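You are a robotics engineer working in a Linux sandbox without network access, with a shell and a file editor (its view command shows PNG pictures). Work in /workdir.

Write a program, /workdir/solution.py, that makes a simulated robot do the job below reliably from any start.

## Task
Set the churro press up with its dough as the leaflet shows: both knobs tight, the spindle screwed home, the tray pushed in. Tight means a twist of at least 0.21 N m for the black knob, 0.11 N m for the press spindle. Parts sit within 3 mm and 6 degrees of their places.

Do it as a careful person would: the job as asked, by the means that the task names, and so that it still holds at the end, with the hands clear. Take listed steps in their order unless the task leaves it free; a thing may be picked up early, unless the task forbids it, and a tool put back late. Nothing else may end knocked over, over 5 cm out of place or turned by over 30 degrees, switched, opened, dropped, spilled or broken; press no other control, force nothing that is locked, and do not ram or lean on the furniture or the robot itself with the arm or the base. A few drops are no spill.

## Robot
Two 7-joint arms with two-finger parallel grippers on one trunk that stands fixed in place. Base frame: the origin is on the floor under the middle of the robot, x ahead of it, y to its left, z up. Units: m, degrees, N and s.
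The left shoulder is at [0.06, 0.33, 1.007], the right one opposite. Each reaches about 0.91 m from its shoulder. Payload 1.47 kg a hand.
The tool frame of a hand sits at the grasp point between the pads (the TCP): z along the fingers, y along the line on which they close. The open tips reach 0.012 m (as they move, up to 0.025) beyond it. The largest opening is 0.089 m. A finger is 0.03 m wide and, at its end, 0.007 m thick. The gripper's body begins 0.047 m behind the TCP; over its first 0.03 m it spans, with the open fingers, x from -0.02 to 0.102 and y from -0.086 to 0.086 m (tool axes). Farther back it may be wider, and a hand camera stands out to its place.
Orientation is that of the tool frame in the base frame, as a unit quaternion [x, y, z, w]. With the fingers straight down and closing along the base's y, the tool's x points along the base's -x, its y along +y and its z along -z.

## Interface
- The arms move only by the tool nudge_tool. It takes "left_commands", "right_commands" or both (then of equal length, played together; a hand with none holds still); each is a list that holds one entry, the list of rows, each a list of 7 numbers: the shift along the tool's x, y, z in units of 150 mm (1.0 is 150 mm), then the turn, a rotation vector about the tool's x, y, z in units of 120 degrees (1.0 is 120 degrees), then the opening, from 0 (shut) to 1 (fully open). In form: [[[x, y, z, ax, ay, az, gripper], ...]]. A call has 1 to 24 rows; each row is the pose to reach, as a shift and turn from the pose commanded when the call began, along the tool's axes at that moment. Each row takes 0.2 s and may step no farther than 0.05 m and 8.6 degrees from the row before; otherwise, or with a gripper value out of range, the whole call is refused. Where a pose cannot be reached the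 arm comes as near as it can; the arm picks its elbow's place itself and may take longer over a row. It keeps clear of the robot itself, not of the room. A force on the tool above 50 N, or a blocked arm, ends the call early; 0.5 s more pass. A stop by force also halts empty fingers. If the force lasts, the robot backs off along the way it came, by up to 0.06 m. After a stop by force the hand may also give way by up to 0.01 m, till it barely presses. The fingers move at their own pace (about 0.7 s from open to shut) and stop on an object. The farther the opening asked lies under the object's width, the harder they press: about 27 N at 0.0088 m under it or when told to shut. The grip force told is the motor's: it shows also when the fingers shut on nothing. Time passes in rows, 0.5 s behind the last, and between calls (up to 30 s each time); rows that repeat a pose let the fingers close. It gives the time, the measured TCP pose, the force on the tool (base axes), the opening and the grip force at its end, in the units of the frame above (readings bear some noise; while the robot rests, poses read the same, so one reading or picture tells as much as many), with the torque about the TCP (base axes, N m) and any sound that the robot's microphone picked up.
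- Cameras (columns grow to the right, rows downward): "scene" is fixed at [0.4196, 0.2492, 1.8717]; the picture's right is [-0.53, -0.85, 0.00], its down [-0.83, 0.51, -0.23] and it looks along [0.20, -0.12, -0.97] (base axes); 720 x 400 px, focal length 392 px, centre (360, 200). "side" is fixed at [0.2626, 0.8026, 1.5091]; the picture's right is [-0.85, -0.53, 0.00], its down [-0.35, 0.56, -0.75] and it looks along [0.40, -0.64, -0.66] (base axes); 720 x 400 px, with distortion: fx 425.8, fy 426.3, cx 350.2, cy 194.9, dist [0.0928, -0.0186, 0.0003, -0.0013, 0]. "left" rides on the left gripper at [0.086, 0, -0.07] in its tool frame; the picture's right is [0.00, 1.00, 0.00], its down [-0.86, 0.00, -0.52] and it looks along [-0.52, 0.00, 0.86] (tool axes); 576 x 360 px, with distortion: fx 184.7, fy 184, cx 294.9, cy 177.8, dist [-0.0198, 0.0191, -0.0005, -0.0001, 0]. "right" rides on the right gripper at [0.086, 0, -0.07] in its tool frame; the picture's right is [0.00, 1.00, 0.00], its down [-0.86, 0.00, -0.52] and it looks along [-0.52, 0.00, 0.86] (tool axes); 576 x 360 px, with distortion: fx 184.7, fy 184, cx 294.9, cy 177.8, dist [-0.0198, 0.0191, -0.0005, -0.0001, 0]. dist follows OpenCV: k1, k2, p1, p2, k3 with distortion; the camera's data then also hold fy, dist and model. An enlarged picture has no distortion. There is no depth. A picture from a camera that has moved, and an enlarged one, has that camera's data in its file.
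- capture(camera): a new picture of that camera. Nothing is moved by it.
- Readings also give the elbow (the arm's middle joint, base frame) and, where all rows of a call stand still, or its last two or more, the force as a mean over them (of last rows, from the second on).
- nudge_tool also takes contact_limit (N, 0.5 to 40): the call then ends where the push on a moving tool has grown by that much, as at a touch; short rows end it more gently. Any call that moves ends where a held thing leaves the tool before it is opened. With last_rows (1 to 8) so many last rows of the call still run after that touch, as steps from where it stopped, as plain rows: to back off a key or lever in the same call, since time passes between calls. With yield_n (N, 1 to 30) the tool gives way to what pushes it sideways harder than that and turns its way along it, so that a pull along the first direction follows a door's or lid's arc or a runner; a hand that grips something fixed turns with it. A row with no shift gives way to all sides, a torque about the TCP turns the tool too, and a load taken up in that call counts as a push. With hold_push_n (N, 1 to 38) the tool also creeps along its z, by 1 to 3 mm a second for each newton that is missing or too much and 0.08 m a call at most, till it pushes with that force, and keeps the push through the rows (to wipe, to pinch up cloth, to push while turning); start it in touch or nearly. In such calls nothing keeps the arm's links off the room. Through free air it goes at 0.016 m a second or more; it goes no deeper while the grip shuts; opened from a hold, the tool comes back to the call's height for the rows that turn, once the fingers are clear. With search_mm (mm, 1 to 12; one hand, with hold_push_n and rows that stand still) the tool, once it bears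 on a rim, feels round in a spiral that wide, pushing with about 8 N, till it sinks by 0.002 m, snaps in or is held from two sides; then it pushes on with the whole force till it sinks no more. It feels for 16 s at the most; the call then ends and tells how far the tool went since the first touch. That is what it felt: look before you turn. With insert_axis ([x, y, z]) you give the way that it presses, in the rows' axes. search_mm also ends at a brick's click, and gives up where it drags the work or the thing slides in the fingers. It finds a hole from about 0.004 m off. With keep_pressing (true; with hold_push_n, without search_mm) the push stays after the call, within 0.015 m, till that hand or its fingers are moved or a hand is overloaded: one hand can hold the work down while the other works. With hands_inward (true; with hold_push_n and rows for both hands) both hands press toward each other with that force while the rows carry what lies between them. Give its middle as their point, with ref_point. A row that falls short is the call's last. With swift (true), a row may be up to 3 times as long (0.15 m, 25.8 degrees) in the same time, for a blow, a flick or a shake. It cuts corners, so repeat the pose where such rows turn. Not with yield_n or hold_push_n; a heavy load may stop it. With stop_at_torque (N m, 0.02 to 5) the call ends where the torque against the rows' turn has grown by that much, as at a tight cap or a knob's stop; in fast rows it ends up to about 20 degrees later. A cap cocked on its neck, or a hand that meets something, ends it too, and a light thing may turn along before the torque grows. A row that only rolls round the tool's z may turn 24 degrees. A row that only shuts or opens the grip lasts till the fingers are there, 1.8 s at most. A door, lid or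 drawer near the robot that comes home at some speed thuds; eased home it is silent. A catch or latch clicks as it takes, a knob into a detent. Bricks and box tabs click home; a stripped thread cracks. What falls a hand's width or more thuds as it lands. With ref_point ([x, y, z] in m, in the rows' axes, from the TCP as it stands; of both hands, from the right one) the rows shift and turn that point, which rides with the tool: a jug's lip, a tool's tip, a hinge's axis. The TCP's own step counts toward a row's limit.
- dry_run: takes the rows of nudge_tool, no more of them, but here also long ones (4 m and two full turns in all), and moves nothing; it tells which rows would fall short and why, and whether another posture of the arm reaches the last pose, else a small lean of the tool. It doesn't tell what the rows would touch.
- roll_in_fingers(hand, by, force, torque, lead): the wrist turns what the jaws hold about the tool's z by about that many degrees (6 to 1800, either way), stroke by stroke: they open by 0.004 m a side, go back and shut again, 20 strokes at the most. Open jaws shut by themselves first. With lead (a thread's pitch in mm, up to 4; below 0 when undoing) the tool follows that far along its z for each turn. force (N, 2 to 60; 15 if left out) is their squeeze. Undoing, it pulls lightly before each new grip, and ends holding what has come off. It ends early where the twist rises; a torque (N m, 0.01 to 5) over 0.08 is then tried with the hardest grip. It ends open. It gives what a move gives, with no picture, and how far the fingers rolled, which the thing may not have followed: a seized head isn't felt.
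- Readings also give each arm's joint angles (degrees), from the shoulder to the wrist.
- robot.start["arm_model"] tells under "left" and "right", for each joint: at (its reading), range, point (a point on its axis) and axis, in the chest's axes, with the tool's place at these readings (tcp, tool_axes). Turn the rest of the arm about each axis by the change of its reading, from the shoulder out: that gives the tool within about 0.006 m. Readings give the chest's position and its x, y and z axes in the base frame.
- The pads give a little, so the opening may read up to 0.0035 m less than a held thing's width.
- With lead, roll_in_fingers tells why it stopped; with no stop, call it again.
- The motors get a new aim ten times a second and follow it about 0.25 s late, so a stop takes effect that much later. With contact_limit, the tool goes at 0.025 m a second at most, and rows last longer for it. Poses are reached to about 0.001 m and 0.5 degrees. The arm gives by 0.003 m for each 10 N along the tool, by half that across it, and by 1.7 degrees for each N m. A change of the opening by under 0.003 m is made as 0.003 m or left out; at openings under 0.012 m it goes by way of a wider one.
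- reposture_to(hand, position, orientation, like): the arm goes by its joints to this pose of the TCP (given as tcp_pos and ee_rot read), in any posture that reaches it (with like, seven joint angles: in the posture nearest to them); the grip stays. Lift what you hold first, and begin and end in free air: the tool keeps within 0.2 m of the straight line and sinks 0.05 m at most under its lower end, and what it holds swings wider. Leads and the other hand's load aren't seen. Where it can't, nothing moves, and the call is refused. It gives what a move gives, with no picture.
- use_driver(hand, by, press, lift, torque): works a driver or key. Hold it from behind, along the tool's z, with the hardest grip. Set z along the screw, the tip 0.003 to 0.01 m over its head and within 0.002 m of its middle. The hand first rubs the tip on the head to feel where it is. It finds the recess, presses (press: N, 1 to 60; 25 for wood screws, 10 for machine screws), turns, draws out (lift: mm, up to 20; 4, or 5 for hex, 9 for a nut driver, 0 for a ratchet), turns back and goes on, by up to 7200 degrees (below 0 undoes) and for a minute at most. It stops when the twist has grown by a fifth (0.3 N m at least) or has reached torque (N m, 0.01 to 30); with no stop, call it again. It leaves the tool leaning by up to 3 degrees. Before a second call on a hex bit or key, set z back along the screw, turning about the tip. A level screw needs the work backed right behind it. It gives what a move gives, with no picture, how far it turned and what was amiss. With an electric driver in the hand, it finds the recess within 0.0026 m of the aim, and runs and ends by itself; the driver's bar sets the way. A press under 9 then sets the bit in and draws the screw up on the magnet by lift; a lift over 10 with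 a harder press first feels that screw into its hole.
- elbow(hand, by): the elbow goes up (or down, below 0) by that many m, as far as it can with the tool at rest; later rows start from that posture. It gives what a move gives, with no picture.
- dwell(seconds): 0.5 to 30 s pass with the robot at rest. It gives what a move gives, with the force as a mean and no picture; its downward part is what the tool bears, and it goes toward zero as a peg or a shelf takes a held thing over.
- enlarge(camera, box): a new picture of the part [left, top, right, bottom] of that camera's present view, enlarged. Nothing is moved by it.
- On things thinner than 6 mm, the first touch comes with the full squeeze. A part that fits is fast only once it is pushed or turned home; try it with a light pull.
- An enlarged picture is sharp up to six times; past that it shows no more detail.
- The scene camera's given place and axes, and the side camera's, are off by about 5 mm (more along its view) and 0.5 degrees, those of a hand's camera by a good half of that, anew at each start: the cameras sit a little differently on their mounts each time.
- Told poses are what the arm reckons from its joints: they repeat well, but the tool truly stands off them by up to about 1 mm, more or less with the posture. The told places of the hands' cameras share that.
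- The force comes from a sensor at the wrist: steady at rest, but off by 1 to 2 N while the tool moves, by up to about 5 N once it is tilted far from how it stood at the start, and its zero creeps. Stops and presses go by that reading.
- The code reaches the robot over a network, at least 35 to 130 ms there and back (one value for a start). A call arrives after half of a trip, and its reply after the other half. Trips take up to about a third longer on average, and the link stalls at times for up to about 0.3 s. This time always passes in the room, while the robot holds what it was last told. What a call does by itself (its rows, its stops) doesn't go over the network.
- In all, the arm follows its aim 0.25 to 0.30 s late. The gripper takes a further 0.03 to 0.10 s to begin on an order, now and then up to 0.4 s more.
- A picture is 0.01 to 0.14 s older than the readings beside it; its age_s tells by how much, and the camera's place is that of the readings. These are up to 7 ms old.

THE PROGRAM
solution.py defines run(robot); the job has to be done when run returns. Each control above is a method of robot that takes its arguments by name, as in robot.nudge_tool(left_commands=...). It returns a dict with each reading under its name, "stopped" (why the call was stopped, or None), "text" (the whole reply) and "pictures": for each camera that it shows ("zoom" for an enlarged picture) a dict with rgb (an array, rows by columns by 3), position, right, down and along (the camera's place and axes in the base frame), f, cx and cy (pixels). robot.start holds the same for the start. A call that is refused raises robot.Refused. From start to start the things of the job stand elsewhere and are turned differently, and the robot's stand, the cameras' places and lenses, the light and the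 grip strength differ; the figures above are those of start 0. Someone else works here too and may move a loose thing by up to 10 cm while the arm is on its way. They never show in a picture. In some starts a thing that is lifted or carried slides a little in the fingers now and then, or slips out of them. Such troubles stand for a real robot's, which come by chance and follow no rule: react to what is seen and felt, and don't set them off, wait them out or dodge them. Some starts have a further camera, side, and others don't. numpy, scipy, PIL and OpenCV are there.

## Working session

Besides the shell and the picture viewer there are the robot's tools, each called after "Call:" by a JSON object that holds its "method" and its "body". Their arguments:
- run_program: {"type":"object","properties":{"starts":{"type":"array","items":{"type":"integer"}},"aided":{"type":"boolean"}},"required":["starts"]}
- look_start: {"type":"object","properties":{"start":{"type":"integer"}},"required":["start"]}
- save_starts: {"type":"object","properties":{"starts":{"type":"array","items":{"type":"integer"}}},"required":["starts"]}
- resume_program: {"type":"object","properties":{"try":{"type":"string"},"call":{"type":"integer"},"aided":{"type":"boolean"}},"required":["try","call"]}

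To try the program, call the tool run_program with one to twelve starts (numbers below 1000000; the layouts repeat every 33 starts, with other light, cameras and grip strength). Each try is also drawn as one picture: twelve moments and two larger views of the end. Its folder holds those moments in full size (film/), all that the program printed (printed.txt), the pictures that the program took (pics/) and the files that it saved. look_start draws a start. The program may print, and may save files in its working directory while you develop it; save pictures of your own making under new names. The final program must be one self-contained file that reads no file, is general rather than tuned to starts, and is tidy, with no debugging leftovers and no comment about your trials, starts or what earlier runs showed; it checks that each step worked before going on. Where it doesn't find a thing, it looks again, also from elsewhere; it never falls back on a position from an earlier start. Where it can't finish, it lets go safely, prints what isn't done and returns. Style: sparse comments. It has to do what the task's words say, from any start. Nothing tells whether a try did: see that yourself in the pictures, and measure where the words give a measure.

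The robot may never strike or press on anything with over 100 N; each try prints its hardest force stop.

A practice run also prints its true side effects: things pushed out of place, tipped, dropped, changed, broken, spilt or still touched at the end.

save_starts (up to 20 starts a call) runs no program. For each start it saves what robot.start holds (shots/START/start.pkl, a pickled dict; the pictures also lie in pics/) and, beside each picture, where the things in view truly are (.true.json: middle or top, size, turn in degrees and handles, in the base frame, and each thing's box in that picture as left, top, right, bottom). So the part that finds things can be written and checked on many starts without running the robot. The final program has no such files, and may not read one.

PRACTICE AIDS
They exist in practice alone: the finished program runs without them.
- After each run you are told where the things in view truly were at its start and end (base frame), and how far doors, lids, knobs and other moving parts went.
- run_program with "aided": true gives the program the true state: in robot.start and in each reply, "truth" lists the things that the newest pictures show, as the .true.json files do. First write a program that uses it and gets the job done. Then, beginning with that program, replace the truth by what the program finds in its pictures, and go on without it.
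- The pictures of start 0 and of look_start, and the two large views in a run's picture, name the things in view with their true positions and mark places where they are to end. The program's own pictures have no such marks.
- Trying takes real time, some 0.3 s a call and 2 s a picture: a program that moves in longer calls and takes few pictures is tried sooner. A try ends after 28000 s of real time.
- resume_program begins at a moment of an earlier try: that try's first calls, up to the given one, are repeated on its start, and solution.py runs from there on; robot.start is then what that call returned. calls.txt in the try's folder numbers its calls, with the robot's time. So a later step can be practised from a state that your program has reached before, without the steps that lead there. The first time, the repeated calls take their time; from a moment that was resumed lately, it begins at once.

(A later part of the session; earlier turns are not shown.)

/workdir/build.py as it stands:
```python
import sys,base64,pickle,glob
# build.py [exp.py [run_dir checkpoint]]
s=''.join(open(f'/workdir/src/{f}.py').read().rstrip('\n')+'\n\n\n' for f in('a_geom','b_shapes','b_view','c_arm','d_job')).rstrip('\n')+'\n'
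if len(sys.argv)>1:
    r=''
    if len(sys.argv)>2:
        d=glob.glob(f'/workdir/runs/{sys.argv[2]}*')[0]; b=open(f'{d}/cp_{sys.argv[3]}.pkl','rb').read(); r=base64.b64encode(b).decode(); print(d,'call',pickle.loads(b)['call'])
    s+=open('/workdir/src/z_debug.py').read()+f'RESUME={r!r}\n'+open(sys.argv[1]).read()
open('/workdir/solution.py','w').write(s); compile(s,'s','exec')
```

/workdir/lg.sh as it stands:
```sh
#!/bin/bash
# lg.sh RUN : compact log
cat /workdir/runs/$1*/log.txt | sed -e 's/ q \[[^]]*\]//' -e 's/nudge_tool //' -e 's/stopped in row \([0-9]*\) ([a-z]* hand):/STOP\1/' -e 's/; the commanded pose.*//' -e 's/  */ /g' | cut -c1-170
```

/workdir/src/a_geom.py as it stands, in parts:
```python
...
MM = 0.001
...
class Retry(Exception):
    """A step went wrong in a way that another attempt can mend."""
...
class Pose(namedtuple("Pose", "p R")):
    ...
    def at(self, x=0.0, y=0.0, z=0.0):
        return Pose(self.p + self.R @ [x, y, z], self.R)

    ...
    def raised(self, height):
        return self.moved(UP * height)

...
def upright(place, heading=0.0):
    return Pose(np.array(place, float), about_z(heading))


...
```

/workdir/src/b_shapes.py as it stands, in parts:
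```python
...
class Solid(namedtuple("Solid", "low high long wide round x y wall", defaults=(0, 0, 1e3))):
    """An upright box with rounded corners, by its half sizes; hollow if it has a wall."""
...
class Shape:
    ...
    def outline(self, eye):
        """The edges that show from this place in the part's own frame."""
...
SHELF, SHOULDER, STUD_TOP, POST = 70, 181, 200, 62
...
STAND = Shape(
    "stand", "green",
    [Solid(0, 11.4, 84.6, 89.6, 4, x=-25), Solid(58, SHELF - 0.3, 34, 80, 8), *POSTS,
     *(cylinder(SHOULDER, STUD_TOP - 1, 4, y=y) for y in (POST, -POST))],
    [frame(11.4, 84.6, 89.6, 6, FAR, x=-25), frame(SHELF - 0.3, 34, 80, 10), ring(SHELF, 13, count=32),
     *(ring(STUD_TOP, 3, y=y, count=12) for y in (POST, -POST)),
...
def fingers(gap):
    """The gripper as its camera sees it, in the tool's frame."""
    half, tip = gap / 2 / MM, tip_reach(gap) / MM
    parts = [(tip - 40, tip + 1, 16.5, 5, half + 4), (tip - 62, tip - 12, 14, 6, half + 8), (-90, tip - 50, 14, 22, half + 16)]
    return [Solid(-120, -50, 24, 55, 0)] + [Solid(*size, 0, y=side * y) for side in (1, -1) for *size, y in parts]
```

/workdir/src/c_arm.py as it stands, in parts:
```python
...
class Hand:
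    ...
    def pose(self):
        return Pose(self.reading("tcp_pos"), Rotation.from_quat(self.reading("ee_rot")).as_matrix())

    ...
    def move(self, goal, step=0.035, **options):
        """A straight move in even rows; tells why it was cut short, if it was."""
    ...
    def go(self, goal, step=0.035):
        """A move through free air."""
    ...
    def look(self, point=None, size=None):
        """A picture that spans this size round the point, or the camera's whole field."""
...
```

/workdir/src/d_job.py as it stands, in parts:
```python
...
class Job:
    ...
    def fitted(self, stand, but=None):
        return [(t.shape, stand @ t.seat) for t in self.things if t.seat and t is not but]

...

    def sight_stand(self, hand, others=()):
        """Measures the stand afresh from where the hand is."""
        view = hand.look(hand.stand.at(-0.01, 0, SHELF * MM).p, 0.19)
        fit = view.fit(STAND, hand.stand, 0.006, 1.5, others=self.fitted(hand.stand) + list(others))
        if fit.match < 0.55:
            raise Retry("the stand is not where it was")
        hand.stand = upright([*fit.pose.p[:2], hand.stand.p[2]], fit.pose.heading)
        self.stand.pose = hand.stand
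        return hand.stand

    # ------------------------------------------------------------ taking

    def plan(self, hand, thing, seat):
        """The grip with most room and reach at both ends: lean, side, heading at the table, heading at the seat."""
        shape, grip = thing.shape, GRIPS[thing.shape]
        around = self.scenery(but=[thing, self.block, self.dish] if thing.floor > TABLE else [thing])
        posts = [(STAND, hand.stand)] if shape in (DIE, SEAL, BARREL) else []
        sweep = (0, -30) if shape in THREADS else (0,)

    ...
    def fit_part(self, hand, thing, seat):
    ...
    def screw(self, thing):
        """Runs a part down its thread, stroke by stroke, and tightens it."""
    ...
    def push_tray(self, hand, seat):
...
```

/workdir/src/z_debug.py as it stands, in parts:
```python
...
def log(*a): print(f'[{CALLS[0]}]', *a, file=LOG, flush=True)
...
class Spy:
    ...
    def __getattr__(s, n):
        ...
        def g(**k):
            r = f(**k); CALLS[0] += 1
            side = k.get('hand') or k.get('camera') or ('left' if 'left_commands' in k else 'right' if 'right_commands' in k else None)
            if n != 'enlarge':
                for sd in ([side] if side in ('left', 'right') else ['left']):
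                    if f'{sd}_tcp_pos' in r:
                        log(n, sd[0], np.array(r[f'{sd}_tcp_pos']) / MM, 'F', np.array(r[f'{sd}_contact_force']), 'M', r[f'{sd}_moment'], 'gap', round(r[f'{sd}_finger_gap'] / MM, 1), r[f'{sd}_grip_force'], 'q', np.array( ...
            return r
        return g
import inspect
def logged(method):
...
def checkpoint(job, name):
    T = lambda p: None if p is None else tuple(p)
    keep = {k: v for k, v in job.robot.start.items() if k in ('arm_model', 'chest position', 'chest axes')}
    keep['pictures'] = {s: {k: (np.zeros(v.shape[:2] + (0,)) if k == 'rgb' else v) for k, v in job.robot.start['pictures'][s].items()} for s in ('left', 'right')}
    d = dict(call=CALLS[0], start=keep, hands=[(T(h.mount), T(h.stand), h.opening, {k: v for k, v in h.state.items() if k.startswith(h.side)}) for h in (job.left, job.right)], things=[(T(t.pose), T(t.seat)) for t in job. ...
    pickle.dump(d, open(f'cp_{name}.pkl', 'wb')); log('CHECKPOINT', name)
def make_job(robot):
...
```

```bash
cd /workdir && cp src/d_job.py /tmp/d_job_old2.py && python3 - <<'E'
import re
p='/workdir/src/b_shapes.py'; s=open(p).read()
s=s.replace("Solid(-120, -50, 24, 55, 0)","Solid(-120, -47, 25, 55, 0)"); open(p,'w').write(s)
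p='/workdir/src/d_job.py'; s=open(p).read()
old=s[s.index("    def sight_stand("):s.index("    # ------------------------------------------------------------ taking")]
new='''    def sight_stand(self, hand, others=()):
        """Measures the stand afresh, if enough of it shows from where the hand is."""
        view = hand.look(hand.stand.at(-0.01, 0, SHELF * MM).p, 0.21)
        others = self.fitted(hand.stand) + list(others)
        if len(view.outline(STAND, hand.stand, others)[0]) >= 80:
            fit = view.fit(STAND, hand.stand, 0.006, 1.5, others=others)
            if fit.match < 0.35:
                raise Retry("the stand is not where it was")
            if fit.match > 0.6:
                self.stand.pose = hand.stand = upright([*fit.pose.p[:2], hand.stand.p[2]], fit.pose.heading)
        return hand.stand

'''
s=s.replace(old,new)
open(p,'w').write(s)
E
cat > e10.py <<'E'
def tru(h,name):
    h.move(h.pose)
    for t in h.state.get('truth',[]) or []:
        if t['name']==name: log('  TRUTH',t['centre'],t['yaw'],t['tilt'],t['foot_top_z'])
def run(robot):
    job=make_job(robot); h=job.left; r=job.right
    try:
        job.knobs[0].seat=upright([0,-POST*MM,0.1905]); r.opening=0.038; r.go(r.pose.raised(0.04))
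        job.fit_part(r,job.knobs[1],upright([0,POST*MM,0.1905])); checkpoint(job,'k2on')
        job.screw(job.knobs[1]); checkpoint(job,'k2'); tru(h,'black knob')
        job.fit_part(h,job.spindle,upright([*job.yoke.seat.p[:2],0.176])); checkpoint(job,'spon'); tru(h,'press spindle')
    except Exception: log(traceback.format_exc())
E
python3 build.py e10.py 017 kstop
```

```text
/workdir/runs/017_start0 call 279
```

Call:
{"method": "resume_program", "body": {"try": "017_start0", "call": 411, "aided": true}}

```text
start 0: the program ran to its end; ended at 975 s after 206 calls; force stops 0; side effects: none; picture: runs/022_start0/film.png
truly, at the start (base frame, m): press stand middle [0.705, 0.122, 0.84], turned -89.0 degrees; star die middle [0.681, 0.407, 0.771], turned -95.0 degrees; barrel seal middle [0.686, 0.546, 0.742], turned -106.0 degrees; press barrel middle [0.558, 0.255, 0.79], turned -105.0 degrees; chilled dough middle [0.648, -0.345, 0.773], turned -51.0 degrees; press piston middle [0.549, 0.428, 0.755], turned -65.0 degrees; press yoke middle [0.819, -0.208, 0.753], turned -113.0 degrees; catch tray middle [0.659, -0.055, 0.75], turned -79.0 degrees; black knob middle [0.576, -0.218, 0.751], turned -83.0 degrees; black knob middle [0.644, -0.191, 0.751], turned -83.0 degrees; press spindle middle [0.673, 0.307, 0.796], turned -95.0 degrees; dough dish middle [0.648, -0.345, 0.743], turned -51.0 degrees
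truly, at the end (base frame, m): press stand middle [0.705, 0.122, 0.84], turned -89.0 degrees; star die middle [0.731, 0.123, 0.811], turned -88.0 degrees; barrel seal middle [0.731, 0.122, 0.817], turned -133.0 degrees; press barrel middle [0.73, 0.123, 0.87], turned -98.0 degrees; press yoke middle [0.73, 0.122, 0.933], turned -89.0 degrees; catch tray middle [0.659, -0.055, 0.75], turned -79.0 degrees; black knob middle [0.729, 0.184, 0.942], turned -58.0 degrees; black knob middle [0.731, 0.06, 0.942], turned -58.0 degrees; press spindle middle [0.731, 0.122, 0.994], turned -148.0 degrees; dough dish middle [0.648, -0.344, 0.743], turned -51.0 degrees; parts block middle [0.677, 0.356, 0.755], turned -95.0 degrees; leaflet middle [0.983, 0.381, 0.873], turned -88.0 degrees
```

```bash
cd /workdir && ./lg.sh 022 | awk 'NR<=42 || NR>=105' | cut -c1-150
```

```text
[280] r [ 729.6 54. 1003.7] F [ 0.4 0.1 -0.3] M [-0.04, 0.04, -0.01] gap 38.3 0.2 
[281] r [ 725.9 60.1 1001.9] F [ 0.8 0.6 -0.1] M [-0.11, 0.12, -0.06] gap 38.3 0.0 
[282] r [ 725.4 59.5 1020.4] F [ 0.5 0.6 -0.2] M [-0.1, 0.06, -0.06] gap 38.3 0.1 
[283] reposture_to r [ 477. -238.9 1009.7] F [-0.1 0.2 -0.4] M [-0.04, -0.02, -0.04] gap 38.3 0.0 
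[285] r [ 477.5 -238.8 1010.1] F [0.4 0.2 0.1] M [-0.03, 0.07, -0.03] gap 44.4 0.1 
[286] r [ 567.3 -218.3 917.6] F [ 0.3 0.4 -0.3] M [-0.05, 0.02, -0.05] gap 44.4 0.1 
[287] r [ 567.4 -218.4 809. ] F [ 0.1 0.8 -0.5] M [-0.11, 0.0, -0.1] gap 44.4 0.0 
[288] FIT f001_knob sight_loose fit match 1.00 [ 574.62 -217.26 740.27] h7.0 t0.0 d [0.09 0.06 0.59]
[289] r [ 567.7 -218.7 796.8] F [ 0.4 0.4 -0.6] M [-0.05, -0.01, -0.04] gap 44.4 0.0 
[290] r [ 566.9 -218.1 768.6] F [ 0.3 0.5 -0.2] M [-0.07, 0.03, -0.06] gap 44.4 0.0 {'contact_limit': 5} 
[291] FIT f002_knob sight_loose fit match 0.75 [ 574.75 -217.01 739.84] h6.9 t0.0 d [0.14 0.24 0.17]
[292] r [ 566.9 -218.2 768.7] F [ 0.1 0.6 -0.3] M [-0.08, 0.01, -0.07] gap 29.9 27.2 
[293] r [ 566.5 -218. 804.2] F [ 0.5 0.1 -0.9] M [-0.02, 0.01, -0.03] gap 29.9 26.5 
[294] FIT f003_knob sight_held level match 1.00 [ 574. -216.33 776.2 ] h7.2 t0.1 d [-0.36 0.53 1.02]
[294] FIT f004_knob sight_held refine match 0.93 [ 574. -216.46 775.18] h7.0 t0.1 d [-0.36 0.4 -0. ]
[295] r [ 567.2 -218.4 999.4] F [ 0.5 0.4 -0.9] M [-0.05, 0.01, -0.04] gap 29.9 26.9 
[296] r [720.2 180.2 998.3] F [ 0.1 0.2 -0.7] M [-0.02, -0.01, -0.03] gap 29.9 26.7 
[297] r [723.3 178.6 999.5] F [ 0.1 -0.1 -0.8] M [0.03, 0.0, 0.0] gap 29.9 26.8 
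[298] FIT f005_knob sight_held level match 0.89 [727.83 186.02 971.38] h51.4 t0.4 d [0.08 0.98 0.86]
[298] FIT f006_knob sight_held refine match 0.87 [727.92 185.99 970.52] h51.2 t0.3 d [0.18 0.95 0. ]
[300] r [723. 178.9 982.5] F [ 0.3 0.2 -0.5] M [-0.03, 0.05, -0.01] gap 29.9 26.9 
[301] FIT f007_knob sight_held level match 0.95 [727.78 186.02 954.71] h51.1 t0.3 d [0.23 0.02 1.27]
[301] FIT f008_knob sight_held refine match 0.88 [727.92 185.95 953.44] h50.7 t0.3 d [ 0.38 -0.06 0. ]
[303] r [723.1 177.3 975.6] F [-0.2 0.4 -0.6] M [-0.03, -0.01, -0.05] gap 29.9 26.8 
[304] r [722. 177.9 971.4] F [-0.2 0.4 -0.6] M [-0.03, -0.02, -0.05] gap 29.9 27.0 
[305] r [722.9 178.9 975.9] F [ 0.3 0.6 -0.5] M [-0.06, 0.03, -0.03] gap 29.9 26.7 
[306] r [722.2 177.8 970.7] F [ 0.2 0.5 -0.8] M [-0.03, 0.0, -0.03] gap 29.9 26.4 
[307] r [722.1 177.7 974.9] F [ 0. -0.1 -0.7] M [0.04, 0.0, 0.0] gap 29.9 26.7 
[308] r [722.9 178.7 971.2] F [ 0.2 0.3 -0.5] M [-0.02, 0.02, -0.02] gap 29.9 26.6 
[309] r [723.3 177.8 967.1] F [ 0.5 -0.1 0.4] M [0.04, 0.08, -0.05] gap 29.9 27.3 {'contact_limit': 5} STOP3 the force on the tool changed by as much 
[310] r [720.7 181.3 966.5] F [ 5.3 3. -0.4] M [0.1, 0.15, -0.06] gap 29.9 27.3 
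[311] r [720.7 181.3 966.5] F [-0.4 -0.6 -3. ] M [0.08, 0.12, -0.09] gap 29.9 27.0 {'contact_limit': 4} STOP4 the force on the tool changed by as much
[312] r [720.7 181.3 966.5] F [ 2.4 -0.6 -1.3] M [0.09, 0.09, -0.09] gap 29.9 26.7 
[313] r [719.9 182.1 966.6] F [ 0.1 0.2 -0.7] M [-0.01, -0.03, -0.03] gap 38.0 0.0 
[314] r [ 720.2 181.3 1006.3] F [ 0.2 0.3 -0.8] M [-0.04, -0.03, -0.05] gap 38.0 0.0 
[315] r [ 720.1 181.4 1006.4] F [ 0.2 0.4 -0.8] M [-0.03, -0.04, -0.06] gap 49.9 0.3 
[317] FIT f009_knob sight_fitted level match 0.96 [728.05 185.41 937.04] h21.2 t0.0 d [ 0.06 0.03 -0.47]
[317] CHECKPOINT k2on
[318] r [ 719.8 181.8 1020.2] F [ 0.1 0.3 -0.8] M [-0.01, -0.05, -0.04] gap 49.9 0.0 
[319] reposture_to r [ 469.8 -420.3 1059.4] F [ 0.4 0.8 -0.4] M [-0.13, 0.05, -0.06] gap 49.9 0.0 
[320] l [ 469.8 500.2 1059.7] F [0.4 0.3 0.6] M [-0.07, 0.12, -0.02] gap 43.5 0.0 
[321] l [ 730.1 182.9 1030.3] F [0.3 0.3 0.8] M [-0.06, 0.12, -0.01] gap 43.5 0.0 
[384] l [728.2 185. 966. ] F [3.2 5.1 1.3] M [0.29, 0.02, 0.06] gap 30.7 26.6 {'stop_at_torque': 0.132} 
[385] l [728.2 181.9 966.4] F [1.1 0. 0.8] M [-0.03, 0.21, 0.04] gap 37.7 0.1 
[386] l [728. 185.3 966.6] F [0.3 5.3 1. ] M [-0.01, 0.06, 0.05] gap 30.4 26.9 {'stop_at_torque': 0.132} 
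[387] l [728.9 180.8 966.4] F [0.7 0. 0.7] M [-0.04, 0.17, 0.03] gap 38.3 0.0 
[388] l [728.3 184.9 966.4] F [3.4 4.7 1.1] M [0.23, -0.03, 0.05] gap 30.4 26.9 {'stop_at_torque': 0.132} 
[389] l [728.1 181.8 965.1] F [1.1 0.4 0.8] M [-0.09, 0.22, 0.0] gap 38.0 0.2 
[390] l [728. 185.2 965.8] F [3.2 4.7 1.3] M [0.25, -0.01, 0.05] gap 30.4 27.3 {'stop_at_torque': 0.132} 
[391] l [729.2 182. 965.6] F [0.6 0.3 0.9] M [-0.08, 0.15, 0.01] gap 38.0 0.1 
[392] l [728.4 185. 965.4] F [3.6 4.3 1. ] M [0.03, 0.13, 0.06] gap 30.4 26.9 {'stop_at_torque': 0.132} 
[393] l [728.5 180.1 966. ] F [0.8 0.3 0.8] M [-0.01, 0.17, 0.03] gap 38.3 0.4 
[394] l [728.2 184.7 966. ] F [7.3 3.8 1.5] M [0.03, 0.18, 0.07] gap 30.4 26.4 {'stop_at_torque': 0.132} 
[395] l [727.8 181.8 965.4] F [0.7 0.4 1. ] M [-0.09, 0.19, 0.0] gap 38.3 0.1 
[396] l [727.8 185.2 965.1] F [3.7 4.6 1. ] M [-0.01, 0.15, 0.07] gap 30.4 26.8 {'stop_at_torque': 0.132} 
[397] l [728.5 181.9 964.9] F [1.4 0.3 0.8] M [-0.09, 0.26, 0.03] gap 38.0 0.0 
[398] l [728. 184.3 964.7] F [-0.8 3.7 1.8] M [0.29, 0.25, -0.05] gap 29.9 27.0 {'stop_at_torque': 0.132} STOP7 the torque grew by the amount asked
[399] dwell l [728. 184.2 964.7] F [0.9 4.3 0.7] M [-0.29, 0.26, -0.21] gap 29.9 27.2 {'seconds': 0.5} 
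[400] dwell l [728. 184.2 964.7] F [0.7 3. 1.1] M [0.36, 0.06, 0.29] gap 29.9 26.7 {'seconds': 0.5} 
[401] dwell l [728. 184.2 964.7] F [0.3 3.3 1.3] M [0.2, 0.09, 0.29] gap 29.9 27.4 {'seconds': 0.5} 
[402] dwell l [728. 184.2 964.7] F [0. 3.7 1. ] M [-0.02, 0.11, -0.09] gap 29.9 26.8 {'seconds': 0.5} 
[403] dwell l [728. 184.2 964.7] F [0.6 3.1 1. ] M [0.24, 0.12, 0.15] gap 29.9 27.4 {'seconds': 0.5} 
[404] dwell l [728. 184.2 964.7] F [1. 4.1 0.9] M [-0.14, 0.2, -0.01] gap 29.9 27.0 {'seconds': 0.5} 
[404] TWIST 2141 0.066
[405] l [728. 184.3 964.7] F [1.5 3.7 1.1] M [-0.29, 0.23, -0.19] gap 29.9 27.5 {'stop_at_torque': 0.132} STOP3 the torque grew by the amount asked
[406] dwell l [728. 184.3 964.7] F [0.6 2.3 0.7] M [0.17, 0.18, 0.24] gap 29.9 26.7 {'seconds': 0.5} 
[407] dwell l [728. 184.3 964.7] F [0.9 1.9 0.7] M [-0.23, 0.18, -0.2] gap 29.9 27.0 {'seconds': 0.5} 
[408] dwell l [728. 184.3 964.7] F [0.8 0.7 0.8] M [0.11, 0.13, 0.27] gap 29.9 26.7 {'seconds': 0.5} 
[409] dwell l [728. 184.3 964.7] F [0.1 0.7 1.1] M [-0.03, 0.2, -0.08] gap 29.9 27.4 {'seconds': 0.5} 
[410] dwell l [728. 184.3 964.7] F [0.3 0.1 0.9] M [0.15, 0.08, 0.27] gap 29.9 26.9 {'seconds': 0.5} 
[411] dwell l [728. 184.3 964.7] F [ 0.1 -0.3 1. ] M [0.29, 0.06, 0.3] gap 29.9 26.8 {'seconds': 0.5} 
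[411] TWIST 2142 0.132
[412] l [728. 184.3 964.7] F [0.1 0.4 0.7] M [0.0, 0.02, 0.35] gap 29.9 27.2 
[413] dwell l [728. 184.4 964.7] F [0.1 0.7 1. ] M [-0.24, 0.2, 0.01] gap 29.9 27.6 {'seconds': 0.5} 
[414] dwell l [728. 184.4 964.7] F [ 0.1 -0.4 0.9] M [0.02, 0.07, -0.01] gap 29.9 26.6 {'seconds': 0.5} 
[415] dwell l [728. 184.4 964.7] F [ 0. -0.6 0.8] M [0.26, 0.02, 0.26] gap 29.9 26.7 {'seconds': 0.5} 
[416] dwell l [728. 184.4 964.7] F [ 0.5 -0.8 0.9] M [0.27, 0.06, 0.27] gap 29.9 26.7 {'seconds': 0.5} 
[417] dwell l [728. 184.4 964.7] F [ 0.8 -0.9 0.9] M [0.28, 0.07, 0.27] gap 29.9 26.7 {'seconds': 0.5} 
[418] dwell l [728. 184.4 964.7] F [ 0.1 -0.9 0.7] M [0.26, 0.01, 0.3] gap 29.9 26.6 {'seconds': 0.5} 
[418] TWIST 2144 0.184
[419] l [728. 184.4 964.7] F [-0.5 -0.7 0.9] M [0.09, 0.05, 0.42] gap 29.9 26.5 
[420] dwell l [728. 184.4 964.7] F [-0.3 -0.6 1. ] M [0.03, 0.06, 0.38] gap 29.9 26.8 {'seconds': 0.5} 
[421] dwell l [728.1 184.5 964.6] F [-0.5 -1.1 0.9] M [0.26, 0.06, 0.35] gap 29.9 27.1 {'seconds': 0.5} 
[422] dwell l [728.1 184.5 964.6] F [-0.4 -1.3 1. ] M [0.29, 0.01, 0.31] gap 29.9 26.9 {'seconds': 0.5} 
[423] dwell l [728.1 184.5 964.6] F [0.1 0. 1.1] M [-0.17, 0.15, 0.08] gap 30.4 26.6 {'seconds': 0.5} 
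[424] dwell l [728.1 184.5 964.6] F [-0.3 0. 0.8] M [-0.25, 0.17, -0.2] gap 30.4 26.8 {'seconds': 0.5} 
[425] dwell l [728.1 184.5 964.6] F [-0.4 -0.1 0.9] M [-0.15, 0.02, 0.16] gap 30.4 27.1 {'seconds': 0.5} 
[425] TWIST 2147 0.181
[426] l [728.1 184.5 964.6] F [-0.3 -1.3 1.1] M [-0.08, 0.11, 0.47] gap 30.4 26.4 
[427] dwell l [728.1 184.5 964.6] F [ 0.1 -0.2 1.4] M [-0.27, 0.19, 0.0] gap 30.4 27.3 {'seconds': 0.5} 
[428] dwell l [728.1 184.5 964.6] F [ 0.5 -0.4 1. ] M [-0.16, 0.07, 0.12] gap 30.4 26.8 {'seconds': 0.5} 
[429] dwell l [728.1 184.5 964.6] F [ 0.6 -1.2 1.1] M [0.22, 0.07, 0.41] gap 30.4 27.0 {'seconds': 0.5} 
[430] dwell l [728.1 184.5 964.6] F [ 0.1 -0.3 1.3] M [0.03, 0.11, 0.34] gap 30.4 27.3 {'seconds': 0.5} 
[431] dwell l [728.1 184.5 964.6] F [0.3 0. 1.2] M [-0.15, 0.2, 0.07] gap 30.4 26.6 {'seconds': 0.5} 
[432] dwell l [728.1 184.5 964.6] F [0.2 0. 1.1] M [-0.17, 0.02, 0.02] gap 30.4 26.5 {'seconds': 0.5} 
[432] TWIST 2149 0.16
[433] l [728.1 184.6 964.6] F [-1.4 -1.2 1.7] M [0.03, 0.2, 0.43] gap 30.4 27.2 
[434] dwell l [728.1 184.6 964.6] F [-0.6 -0.9 0.9] M [-0.03, 0.18, 0.42] gap 30.4 27.2 {'seconds': 0.5} 
[435] dwell l [728.1 184.6 964.6] F [-1.6 -1. 1.1] M [0.02, 0.0, 0.12] gap 30.4 26.8 {'seconds': 0.5} 
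[436] dwell l [728.1 184.6 964.6] F [-0.1 -0.7 1.2] M [-0.06, 0.06, -0.05] gap 30.4 27.1 {'seconds': 0.5} 
[437] dwell l [728.1 184.6 964.6] F [-0.9 -0.4 0.9] M [-0.25, 0.05, -0.07] gap 30.4 27.4 {'seconds': 0.5} 
[438] dwell l [728.1 184.6 964.6] F [-1.2 -0.1 1.2] M [-0.16, 0.08, 0.16] gap 30.4 27.3 {'seconds': 0.5} 
[439] dwell l [728.1 184.6 964.6] F [-0.9 -0.9 1.2] M [0.08, 0.0, 0.0] gap 30.4 27.4 {'seconds': 0.5} 
[439] TWIST 2152 0.098
[440] l [728.2 184.6 964.6] F [-0.7 -1.2 1. ] M [-0.03, 0.19, 0.58] gap 30.4 27.1 
[441] dwell l [728.2 184.6 964.6] F [-0.2 -1.6 0.9] M [0.01, -0.06, 0.53] gap 30.4 26.8 {'seconds': 0.5} 
[442] dwell l [728.2 184.6 964.6] F [-0.6 -1.6 1. ] M [0.19, 0.0, 0.51] gap 30.4 27.3 {'seconds': 0.5} 
[443] dwell l [728.2 184.6 964.6] F [-0.4 -1.6 1.3] M [0.18, 0.07, 0.32] gap 30.4 27.4 {'seconds': 0.5} 
[444] dwell l [728.2 184.6 964.6] F [-0.5 -1.3 1.1] M [0.22, 0.08, 0.36] gap 30.4 26.9 {'seconds': 0.5} 
[445] dwell l [728.2 184.6 964.6] F [-0.8 -0.7 0.9] M [0.07, 0.15, 0.35] gap 30.4 26.5 {'seconds': 0.5} 
[446] dwell l [728.2 184.6 964.6] F [-0.4 -1. 1. ] M [0.02, 0.13, 0.34] gap 30.4 27.0 {'seconds': 0.5} 
[446] TWIST 2154 0.403
[447] l [728.2 184.6 964.7] F [-0.2 0.3 0.9] M [-0.04, 0.05, 0.0] gap 38.3 0.2 
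[448] dwell l [728.2 184.7 964.7] F [0. 0.1 1.2] M [-0.01, 0.1, 0.02] gap 38.3 0.1 {'seconds': 0.5} 
[449] dwell l [728.2 184.6 964.6] F [0.1 0.1 1. ] M [0.0, 0.1, 0.02] gap 38.3 0.0 {'seconds': 0.5} 
[449] FREE 0.019859515902385213
[450] l [ 728.1 184.5 1005.2] F [-0.1 0.4 0.9] M [-0.05, 0.08, 0.0] gap 38.3 0.0 
[451] FIT f012_stand sight_stand fit match 0.72 [729.54 121.27 739.86] h0.7 t0.0 d [-0.12 -0.41 0.06]
[452] FIT f013_knob sight_fitted level match 0.96 [728.8 183.4 930.35] h-27.6 t0.0 d [-0. -0.13 0.05]
[452] SCREWED [ 0.07 62.14 190.55] h-28.3 t0.0 0.9583333333333334
[452] CHECKPOINT k2
[453] l [ 728.1 184.4 1005.1] F [-0.1 0.1 1. ] M [-0.01, 0.08, 0.01] gap 38.3 0.1 
[453] TRUTH [0.729, 0.184, 0.942] -58.0 0 [0.93, 0.953]
[453] TRUTH [0.731, 0.06, 0.942] -58.0 0 [0.93, 0.953]
[454] l [ 727.9 184.5 1019.7] F [0.3 0. 0.8] M [0.0, 0.12, 0.0] gap 38.3 0.1 
[455] reposture_to l [ 574.2 307.3 1009.6] F [0.6 0.3 0.9] M [-0.05, 0.18, -0.01] gap 38.3 0.2 
[457] l [ 574.2 307.3 1009.8] F [0.6 0.3 0.9] M [-0.06, 0.19, 0.0] gap 62.3 0.0 
[458] l [674.1 306.8 918.4] F [0.8 0.3 0.8] M [-0.09, 0.18, 0.02] gap 62.3 0.0 
[459] l [673.5 305.6 895.1] F [1.1 0. 0.7] M [-0.06, 0.22, 0.03] gap 62.3 0.0 
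[460] FIT f014_spindle sight_loose fit match 0.95 [672.34 304.79 743.2 ] h17.7 t0.0 d [-0.59 -0.36 -0.6 ]
[461] l [673.6 305.6 879.5] F [1. 0.1 0.9] M [-0.07, 0.21, 0.03] gap 62.3 0.1 
[462] l [673.6 304.9 850. ] F [0.8 0. 0.7] M [-0.05, 0.18, 0.04] gap 62.3 0.1 {'contact_limit': 5} 
[463] FIT f015_spindle sight_loose fit match 0.95 [672.15 304.61 743.3 ] h17.7 t0.0 d [-0.19 -0.18 -0.5 ]
[464] l [673.7 304.8 850.2] F [0.8 0.2 1. ] M [-0.08, 0.2, 0.02] gap 47.6 27.2 
[465] l [673.2 305. 885.2] F [ 0.9 0.2 -0.1] M [-0.08, 0.21, 0.03] gap 47.6 26.7 
[466] FIT f016_spindle sight_held level match 0.95 [672.71 303.88 777.97] h17.9 t0.2 d [ 1.07 -0.99 -0.83]
[466] FIT f017_spindle sight_held refine match 0.90 [672.73 303.74 778.8 ] h17.6 t0.0 d [ 1.09 -1.13 -0. ]
[467] l [ 673.6 305.3 1075. ] F [ 1.3 -0.1 -0.2] M [-0.04, 0.25, 0.05] gap 47.6 27.3 
[468] l [ 729.9 121.1 1076.2] F [ 0.7 0.3 -0.1] M [-0.08, 0.19, -0.01] gap 47.6 27.0 
[469] FIT f018_spindle sight_held level match 0.92 [729.49 120.11 969.17] h-4.1 t0.3 d [ 0.09 0.24 -0.62]
[469] FIT f019_spindle sight_held refine match 0.87 [729.82 120.01 969.8 ] h-4.2 t0.3 d [0.42 0.13 0. ]
[471] l [ 730.5 121.1 1067.2] F [ 0.6 -0.2 0.1] M [0.0, 0.18, 0.04] gap 47.6 26.7 
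[472] FIT f020_spindle sight_held level match 0.94 [729.18 120.64 959.68] h-4.6 t0.4 d [-0.37 0.17 -1.12]
[472] FIT f021_spindle sight_held refine match 0.60 [729.88 120.33 960.8 ] h-4.6 t0.3 d [ 0.33 -0.14 -0. ]
[474] l [ 730.1 121.4 1058.6] F [ 0.7 0.2 -0.2] M [-0.06, 0.18, 0.01] gap 47.6 26.9 
[475] l [ 729.8 121.5 1054.5] F [ 0.6 0.1 -0.1] M [-0.04, 0.18, 0.01] gap 47.6 26.7 
[476] l [ 730.8 121.5 1049.4] F [ 2.9 -0.9 0.5] M [-0.19, 0.17, 0.02] gap 47.6 26.9 {'contact_limit': 5} STOP4 the force on the tool changed by as muc
[477] l [ 730.8 121.4 1049. ] F [-0.1 -0.2 -0.7] M [-0.02, 0.11, -0.03] gap 47.6 26.5 
[478] l [ 730.9 121.3 1049. ] F [-1.8 0.4 -1.9] M [0.02, 0.15, 0.0] gap 47.6 27.3 {'contact_limit': 4} STOP4 the force on the tool changed by as much 
[479] l [ 730.9 121.3 1049. ] F [-0.9 0.3 0.1] M [0.02, 0.13, 0.01] gap 47.6 26.7 
[480] l [ 730.9 121.4 1049. ] F [0. 0.1 0.7] M [0.0, 0.08, 0.01] gap 55.7 0.0 
[481] l [ 730.7 121.4 1088.8] F [ 0.1 -0.1 1.3] M [0.05, 0.13, 0.03] gap 55.7 0.0 
[482] l [ 730.7 121.5 1088.6] F [0.3 0.1 1.2] M [0.02, 0.15, 0.01] gap 55.7 0.0 
[483] FIT f022_stand sight_stand fit match 0.80 [729.71 121. 739.89] h0.7 t0.0 d [ 0.17 -0.27 0.09]
[484] FIT f023_spindle sight_fitted level match 0.96 [730.07 120.55 941.01] h-35.5 t0.0 d [-0.39 0.26 -1.6 ]
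[484] CHECKPOINT spon
[485] l [ 730.7 121.5 1088.6] F [-0.2 0.1 1.1] M [0.01, 0.08, 0.03] gap 55.7 0.2 
[485] TRUTH [0.731, 0.122, 0.994] -148.0 0 [0.942, 1.046]
```

View /workdir/runs/022_start0/film.png

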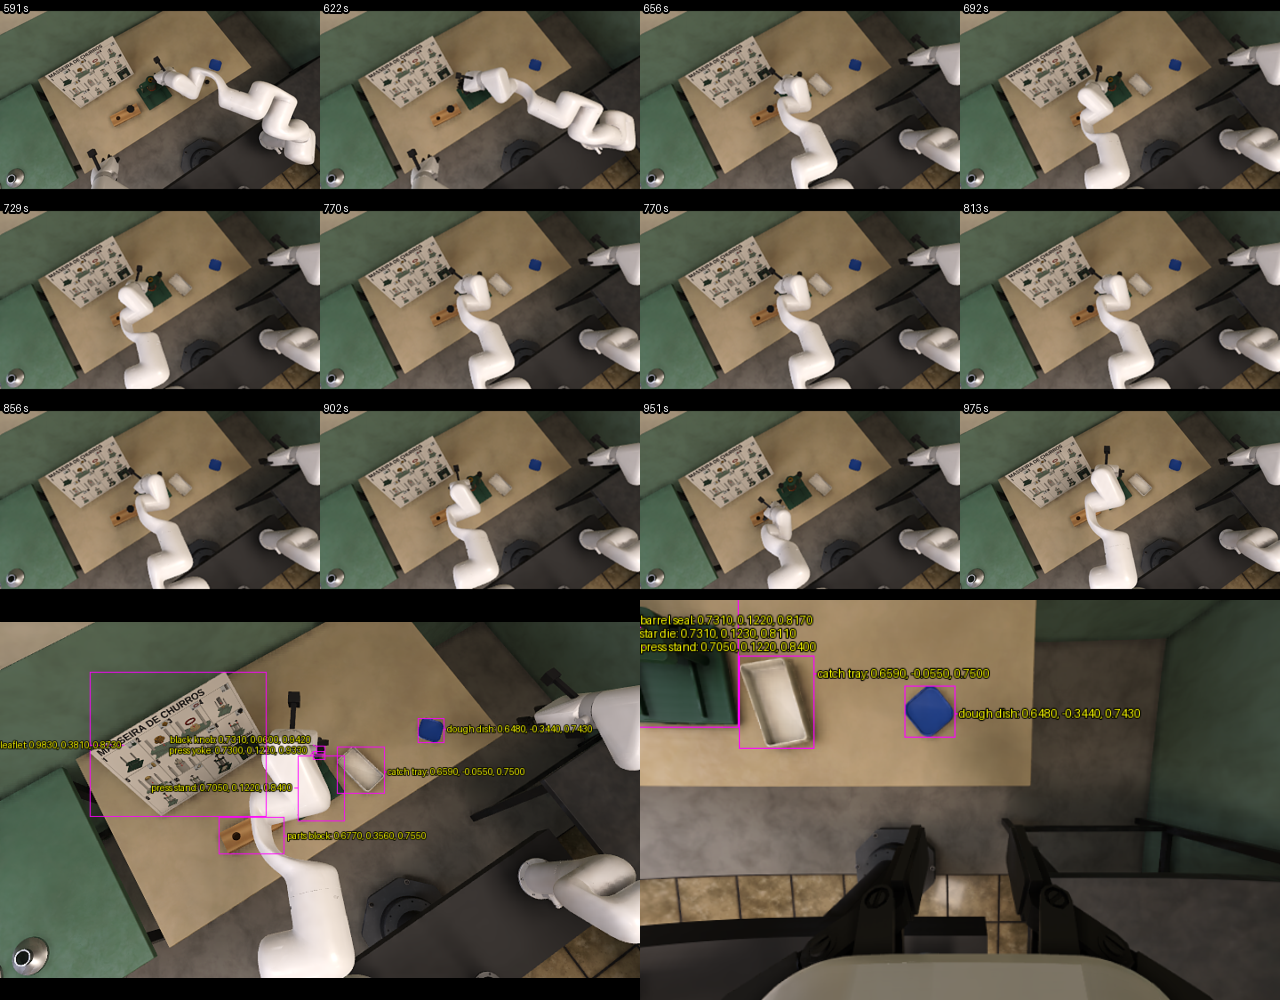

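```bash
cd /workdir && tail -3 runs/022_start0/calls.txt | cut -c1-200; python3 - <<'E'
p='/workdir/src/z_debug.py'; s=open(p).read()
s=s.replace("""            return r
        return g
import inspect""","""            for t in (r.get('truth') or []) if WATCH and n != 'dwell' else []:
                if t['name'] in WATCH: log('  TRUTH', t['name'], t['centre'], t['yaw'], t['tilt'], t['foot_top_z'])
            return r
        return g
WATCH = []
import inspect""")
open(p,'w').write(s)
E
cat > e11.py <<'E'
def run(robot):
    job=make_job(robot); h=job.left; r=job.right
    try:
        WATCH[:]=['press spindle','press piston']
        job.screw(job.spindle); checkpoint(job,'sp')
        WATCH[:]=['catch tray']
        job.push_tray(r,upright([-0.028,0,0.012])); checkpoint(job,'tray')
    except Exception: log(traceback.format_exc())
E
python3 build.py e11.py 022 spon
```

```text
615 973.1 s enlarge
616 973.3 s enlarge
617 974.5 s nudge_tool
/workdir/runs/022_start0 call 484
```

Call:
{"method": "resume_program", "body": {"try": "022_start0", "call": 617, "aided": true}}

```text
start 0: the program ran to its end; ended at 1385 s after 301 calls; force stops 0; side effects: none; picture: runs/023_start0/film.png
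truly, at the start (base frame, m): press stand middle [0.705, 0.122, 0.84], turned -89.0 degrees; star die middle [0.681, 0.407, 0.771], turned -95.0 degrees; barrel seal middle [0.686, 0.546, 0.742], turned -106.0 degrees; press barrel middle [0.558, 0.255, 0.79], turned -105.0 degrees; chilled dough middle [0.648, -0.345, 0.773], turned -51.0 degrees; press piston middle [0.549, 0.428, 0.755], turned -65.0 degrees; press yoke middle [0.819, -0.208, 0.753], turned -113.0 degrees; catch tray middle [0.659, -0.055, 0.75], turned -79.0 degrees; black knob middle [0.576, -0.218, 0.751], turned -83.0 degrees; black knob middle [0.644, -0.191, 0.751], turned -83.0 degrees; press spindle middle [0.673, 0.307, 0.796], turned -95.0 degrees; dough dish middle [0.648, -0.345, 0.743], turned -51.0 degrees
truly, at the end (base frame, m): press stand middle [0.706, 0.123, 0.84], turned -89.0 degrees; star die middle [0.731, 0.123, 0.811], turned -88.0 degrees; barrel seal middle [0.731, 0.123, 0.817], turned -132.0 degrees; press barrel middle [0.73, 0.124, 0.87], turned -98.0 degrees; press yoke middle [0.731, 0.122, 0.933], turned -89.0 degrees; catch tray middle [0.701, 0.123, 0.764], turned -89.0 degrees; black knob middle [0.73, 0.185, 0.942], turned -59.0 degrees; black knob middle [0.732, 0.061, 0.942], turned -57.0 degrees; press spindle middle [0.731, 0.122, 0.973], turned 52.0 degrees; parts block middle [0.677, 0.356, 0.755], turned -95.0 degrees; leaflet middle [0.983, 0.381, 0.873], turned -88.0 degrees
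```

```bash
cd /workdir && ./lg.sh 023 | grep -v dwell | awk '/TRUTH press spindle/{printf " | %s %s %s %s\n",$7,$8,$10,$11; next} /TRUTH/{if($0~/tray/)print; next} {printf "%s\n", substr($0,1,110)}' | paste -sd'\n' | awk 'NR<=22'; echo ...; ./lg.sh 023 | grep -E "TWIST|FREE|SCREWED|TRAY|SEATED|STOP" | cut -c1-140 | head -60
```

```text
[485] l [ 730.6 122. 1087.5] F [-0.2 0.4 1.3] M [-0.03, 0.09, 0.01] gap 62.3 0.0 
 | 0.994] -148.0 [0.942, 1.046]
[486] l [ 731.4 120.3 1109.4] F [0.3 0.1 0.9] M [-0.02, 0.14, 0.01] gap 62.3 0.0 
 | 0.994] -148.0 [0.942, 1.046]
 | 0.994] -148.0 [0.942, 1.046]
[487] FIT f001_stand sight_stand fit match 0.90 [730.02 122.25 739.93] h0.9 t0.0 d [0.31 1.25 0.13]
 | 0.994] -148.0 [0.942, 1.046]
[488] FIT f002_spindle sight_fitted level match 0.99 [730.2 121.53 941.13] h-35.2 t0.0 d [ 0.06 -0.03 0.12]
[489] l [ 730.9 120.2 1078.5] F [0.8 0.1 0.6] M [-0.05, 0.18, 0.03] gap 62.3 0.0 
 | 0.994] -148.0 [0.942, 1.046]
[490] l [ 731.4 120.9 1048.3] F [ 0.8 -0.1 1.1] M [-0.02, 0.19, 0.05] gap 62.3 0.1 {'contact_limit': 5} 
 | 0.994] -148.0 [0.942, 1.046]
[491] l [ 731.3 121.5 1048. ] F [0.3 2. 1.4] M [0.07, 0.0, 0.02] gap 47.6 26.8 {'stop_at_torque': 0.0800000000
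 | 0.993] 150.0 [0.941, 1.045]
[497] TWIST 61 0.021
[498] l [ 731.2 121.4 1047.9] F [-2.2 2.7 1.1] M [0.06, 0.03, 0.04] gap 47.6 27.1 {'stop_at_torque': 0.0800000
 | 0.993] 140.0 [0.941, 1.045]
[499] l [ 731.2 120.6 1049. ] F [ 1.2 -0.1 0.8] M [-0.04, 0.23, 0.06] gap 54.5 0.1 
 | 0.993] 140.0 [0.941, 1.045]
[500] l [ 731. 121.9 1048.1] F [0.1 1.6 1.1] M [-0.01, 0.12, 0.03] gap 47.6 26.8 {'stop_at_torque': 0.08000000
 | 0.991] 74.0 [0.939, 1.043]
[506] TWIST 136 0.014
...
[491] l [ 731.3 121.5 1048. ] F [0.3 2. 1.4] M [0.07, 0.0, 0.02] gap 47.6 26.8 {'stop_at_torque': 0.08000000000000002} STOP10 the torque gre
[497] TWIST 61 0.021
[500] l [ 731. 121.9 1048.1] F [0.1 1.6 1.1] M [-0.01, 0.12, 0.03] gap 47.6 26.8 {'stop_at_torque': 0.08000000000000002} STOP10 the torque g
[506] TWIST 136 0.014
[509] l [ 730.5 122.2 1046.3] F [0.3 1.3 1.4] M [0.04, 0.09, 0.02] gap 47.6 26.7 {'stop_at_torque': 0.08000000000000002} STOP12 the torque g
[515] TWIST 235 0.012
[518] l [ 731.3 121.4 1046.7] F [0. 2.3 1.3] M [-0.01, 0.01, 0.06] gap 47.6 26.7 {'stop_at_torque': 0.08000000000000002} STOP13 the torque g
[524] TWIST 333 0.036
[527] l [ 731. 122. 1045.7] F [0.4 1.2 0.9] M [0.0, -0.02, 0.02] gap 47.6 25.9 {'stop_at_torque': 0.08000000000000002} STOP12 the torque gre
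[533] TWIST 414 0.028
[536] l [ 731.1 121.6 1045.7] F [1.5 2.2 1.2] M [-0.01, 0.1, 0.01] gap 47.3 27.1 {'stop_at_torque': 0.08000000000000002} STOP12 the torque g
[542] TWIST 511 0.023
[545] l [ 730.8 121.7 1044.1] F [0.7 2.3 1.4] M [-0.02, 0.08, 0.02] gap 47.6 26.8 {'stop_at_torque': 0.08000000000000002} STOP13 the torque 
[551] TWIST 606 0.016
[554] l [ 730.4 122.3 1043.4] F [2.1 2.8 1.2] M [-0.02, 0.06, 0.02] gap 47.6 26.8 {'stop_at_torque': 0.08000000000000002} STOP12 the torque 
[560] TWIST 688 0.009
[563] l [ 731.5 121.6 1042.6] F [0.1 1.3 1.4] M [-0.02, 0.05, -0.01] gap 48.1 26.8 {'stop_at_torque': 0.08000000000000002} STOP10 the torque
[569] TWIST 762 -0.003
[572] l [ 731.2 121.3 1041.8] F [1.2 2.6 1.2] M [-0.09, 0.06, 0.05] gap 48.1 27.0 {'stop_at_torque': 0.08000000000000002} STOP13 the torque 
[578] TWIST 876 0.038
[581] l [ 730.8 122.1 1040.6] F [0. 2.1 1.5] M [-0.02, 0.01, 0.04] gap 48.1 26.7 {'stop_at_torque': 0.08000000000000002} STOP13 the torque g
[587] TWIST 968 0.016
[590] l [ 730.6 122. 1040.6] F [-0.1 2.5 1.2] M [0.02, 0.07, 0.01] gap 48.1 27.0 {'stop_at_torque': 0.08000000000000002} STOP11 the torque g
[596] TWIST 1044 0.003
[599] l [ 730.9 121.6 1039.2] F [0.3 1.3 1.7] M [0.05, 0.0, 0.06] gap 47.6 26.6 {'stop_at_torque': 0.08000000000000002} STOP13 the torque gr
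[605] TWIST 1147 0.069
[612] TWIST 1151 0.063
[619] TWIST 1153 0.095
[627] TWIST 1156 0.06
[634] TWIST 1159 0.065
[641] TWIST 1162 0.051
[648] TWIST 1165 0.062
[655] TWIST 1168 0.042
[662] TWIST 1171 0.019
[669] TWIST 1174 0.019
[676] TWIST 1177 0.021
[683] TWIST 1180 0.063
[690] TWIST 1183 0.019
[697] TWIST 1186 0.045
[704] TWIST 1189 -0.001
[711] TWIST 1192 0.026
[718] TWIST 1195 0.023
[725] TWIST 1198 0.04
[732] TWIST 1201 0.015
[739] TWIST 1204 0.045
[746] TWIST 1207 0.046
[753] TWIST 1210 0.061
[756] FREE 0.030100322008843668
[760] SCREWED [ -1.63 0.22 175.84] h-17.0 t0.0 0.527027027027027
[780] TRAY [-24.74 0.77 12.04] h0.2 t0.4
[785] SEATED [-28.51 0.58 14.35] h0.2 t0.0 0.972972972972973
```

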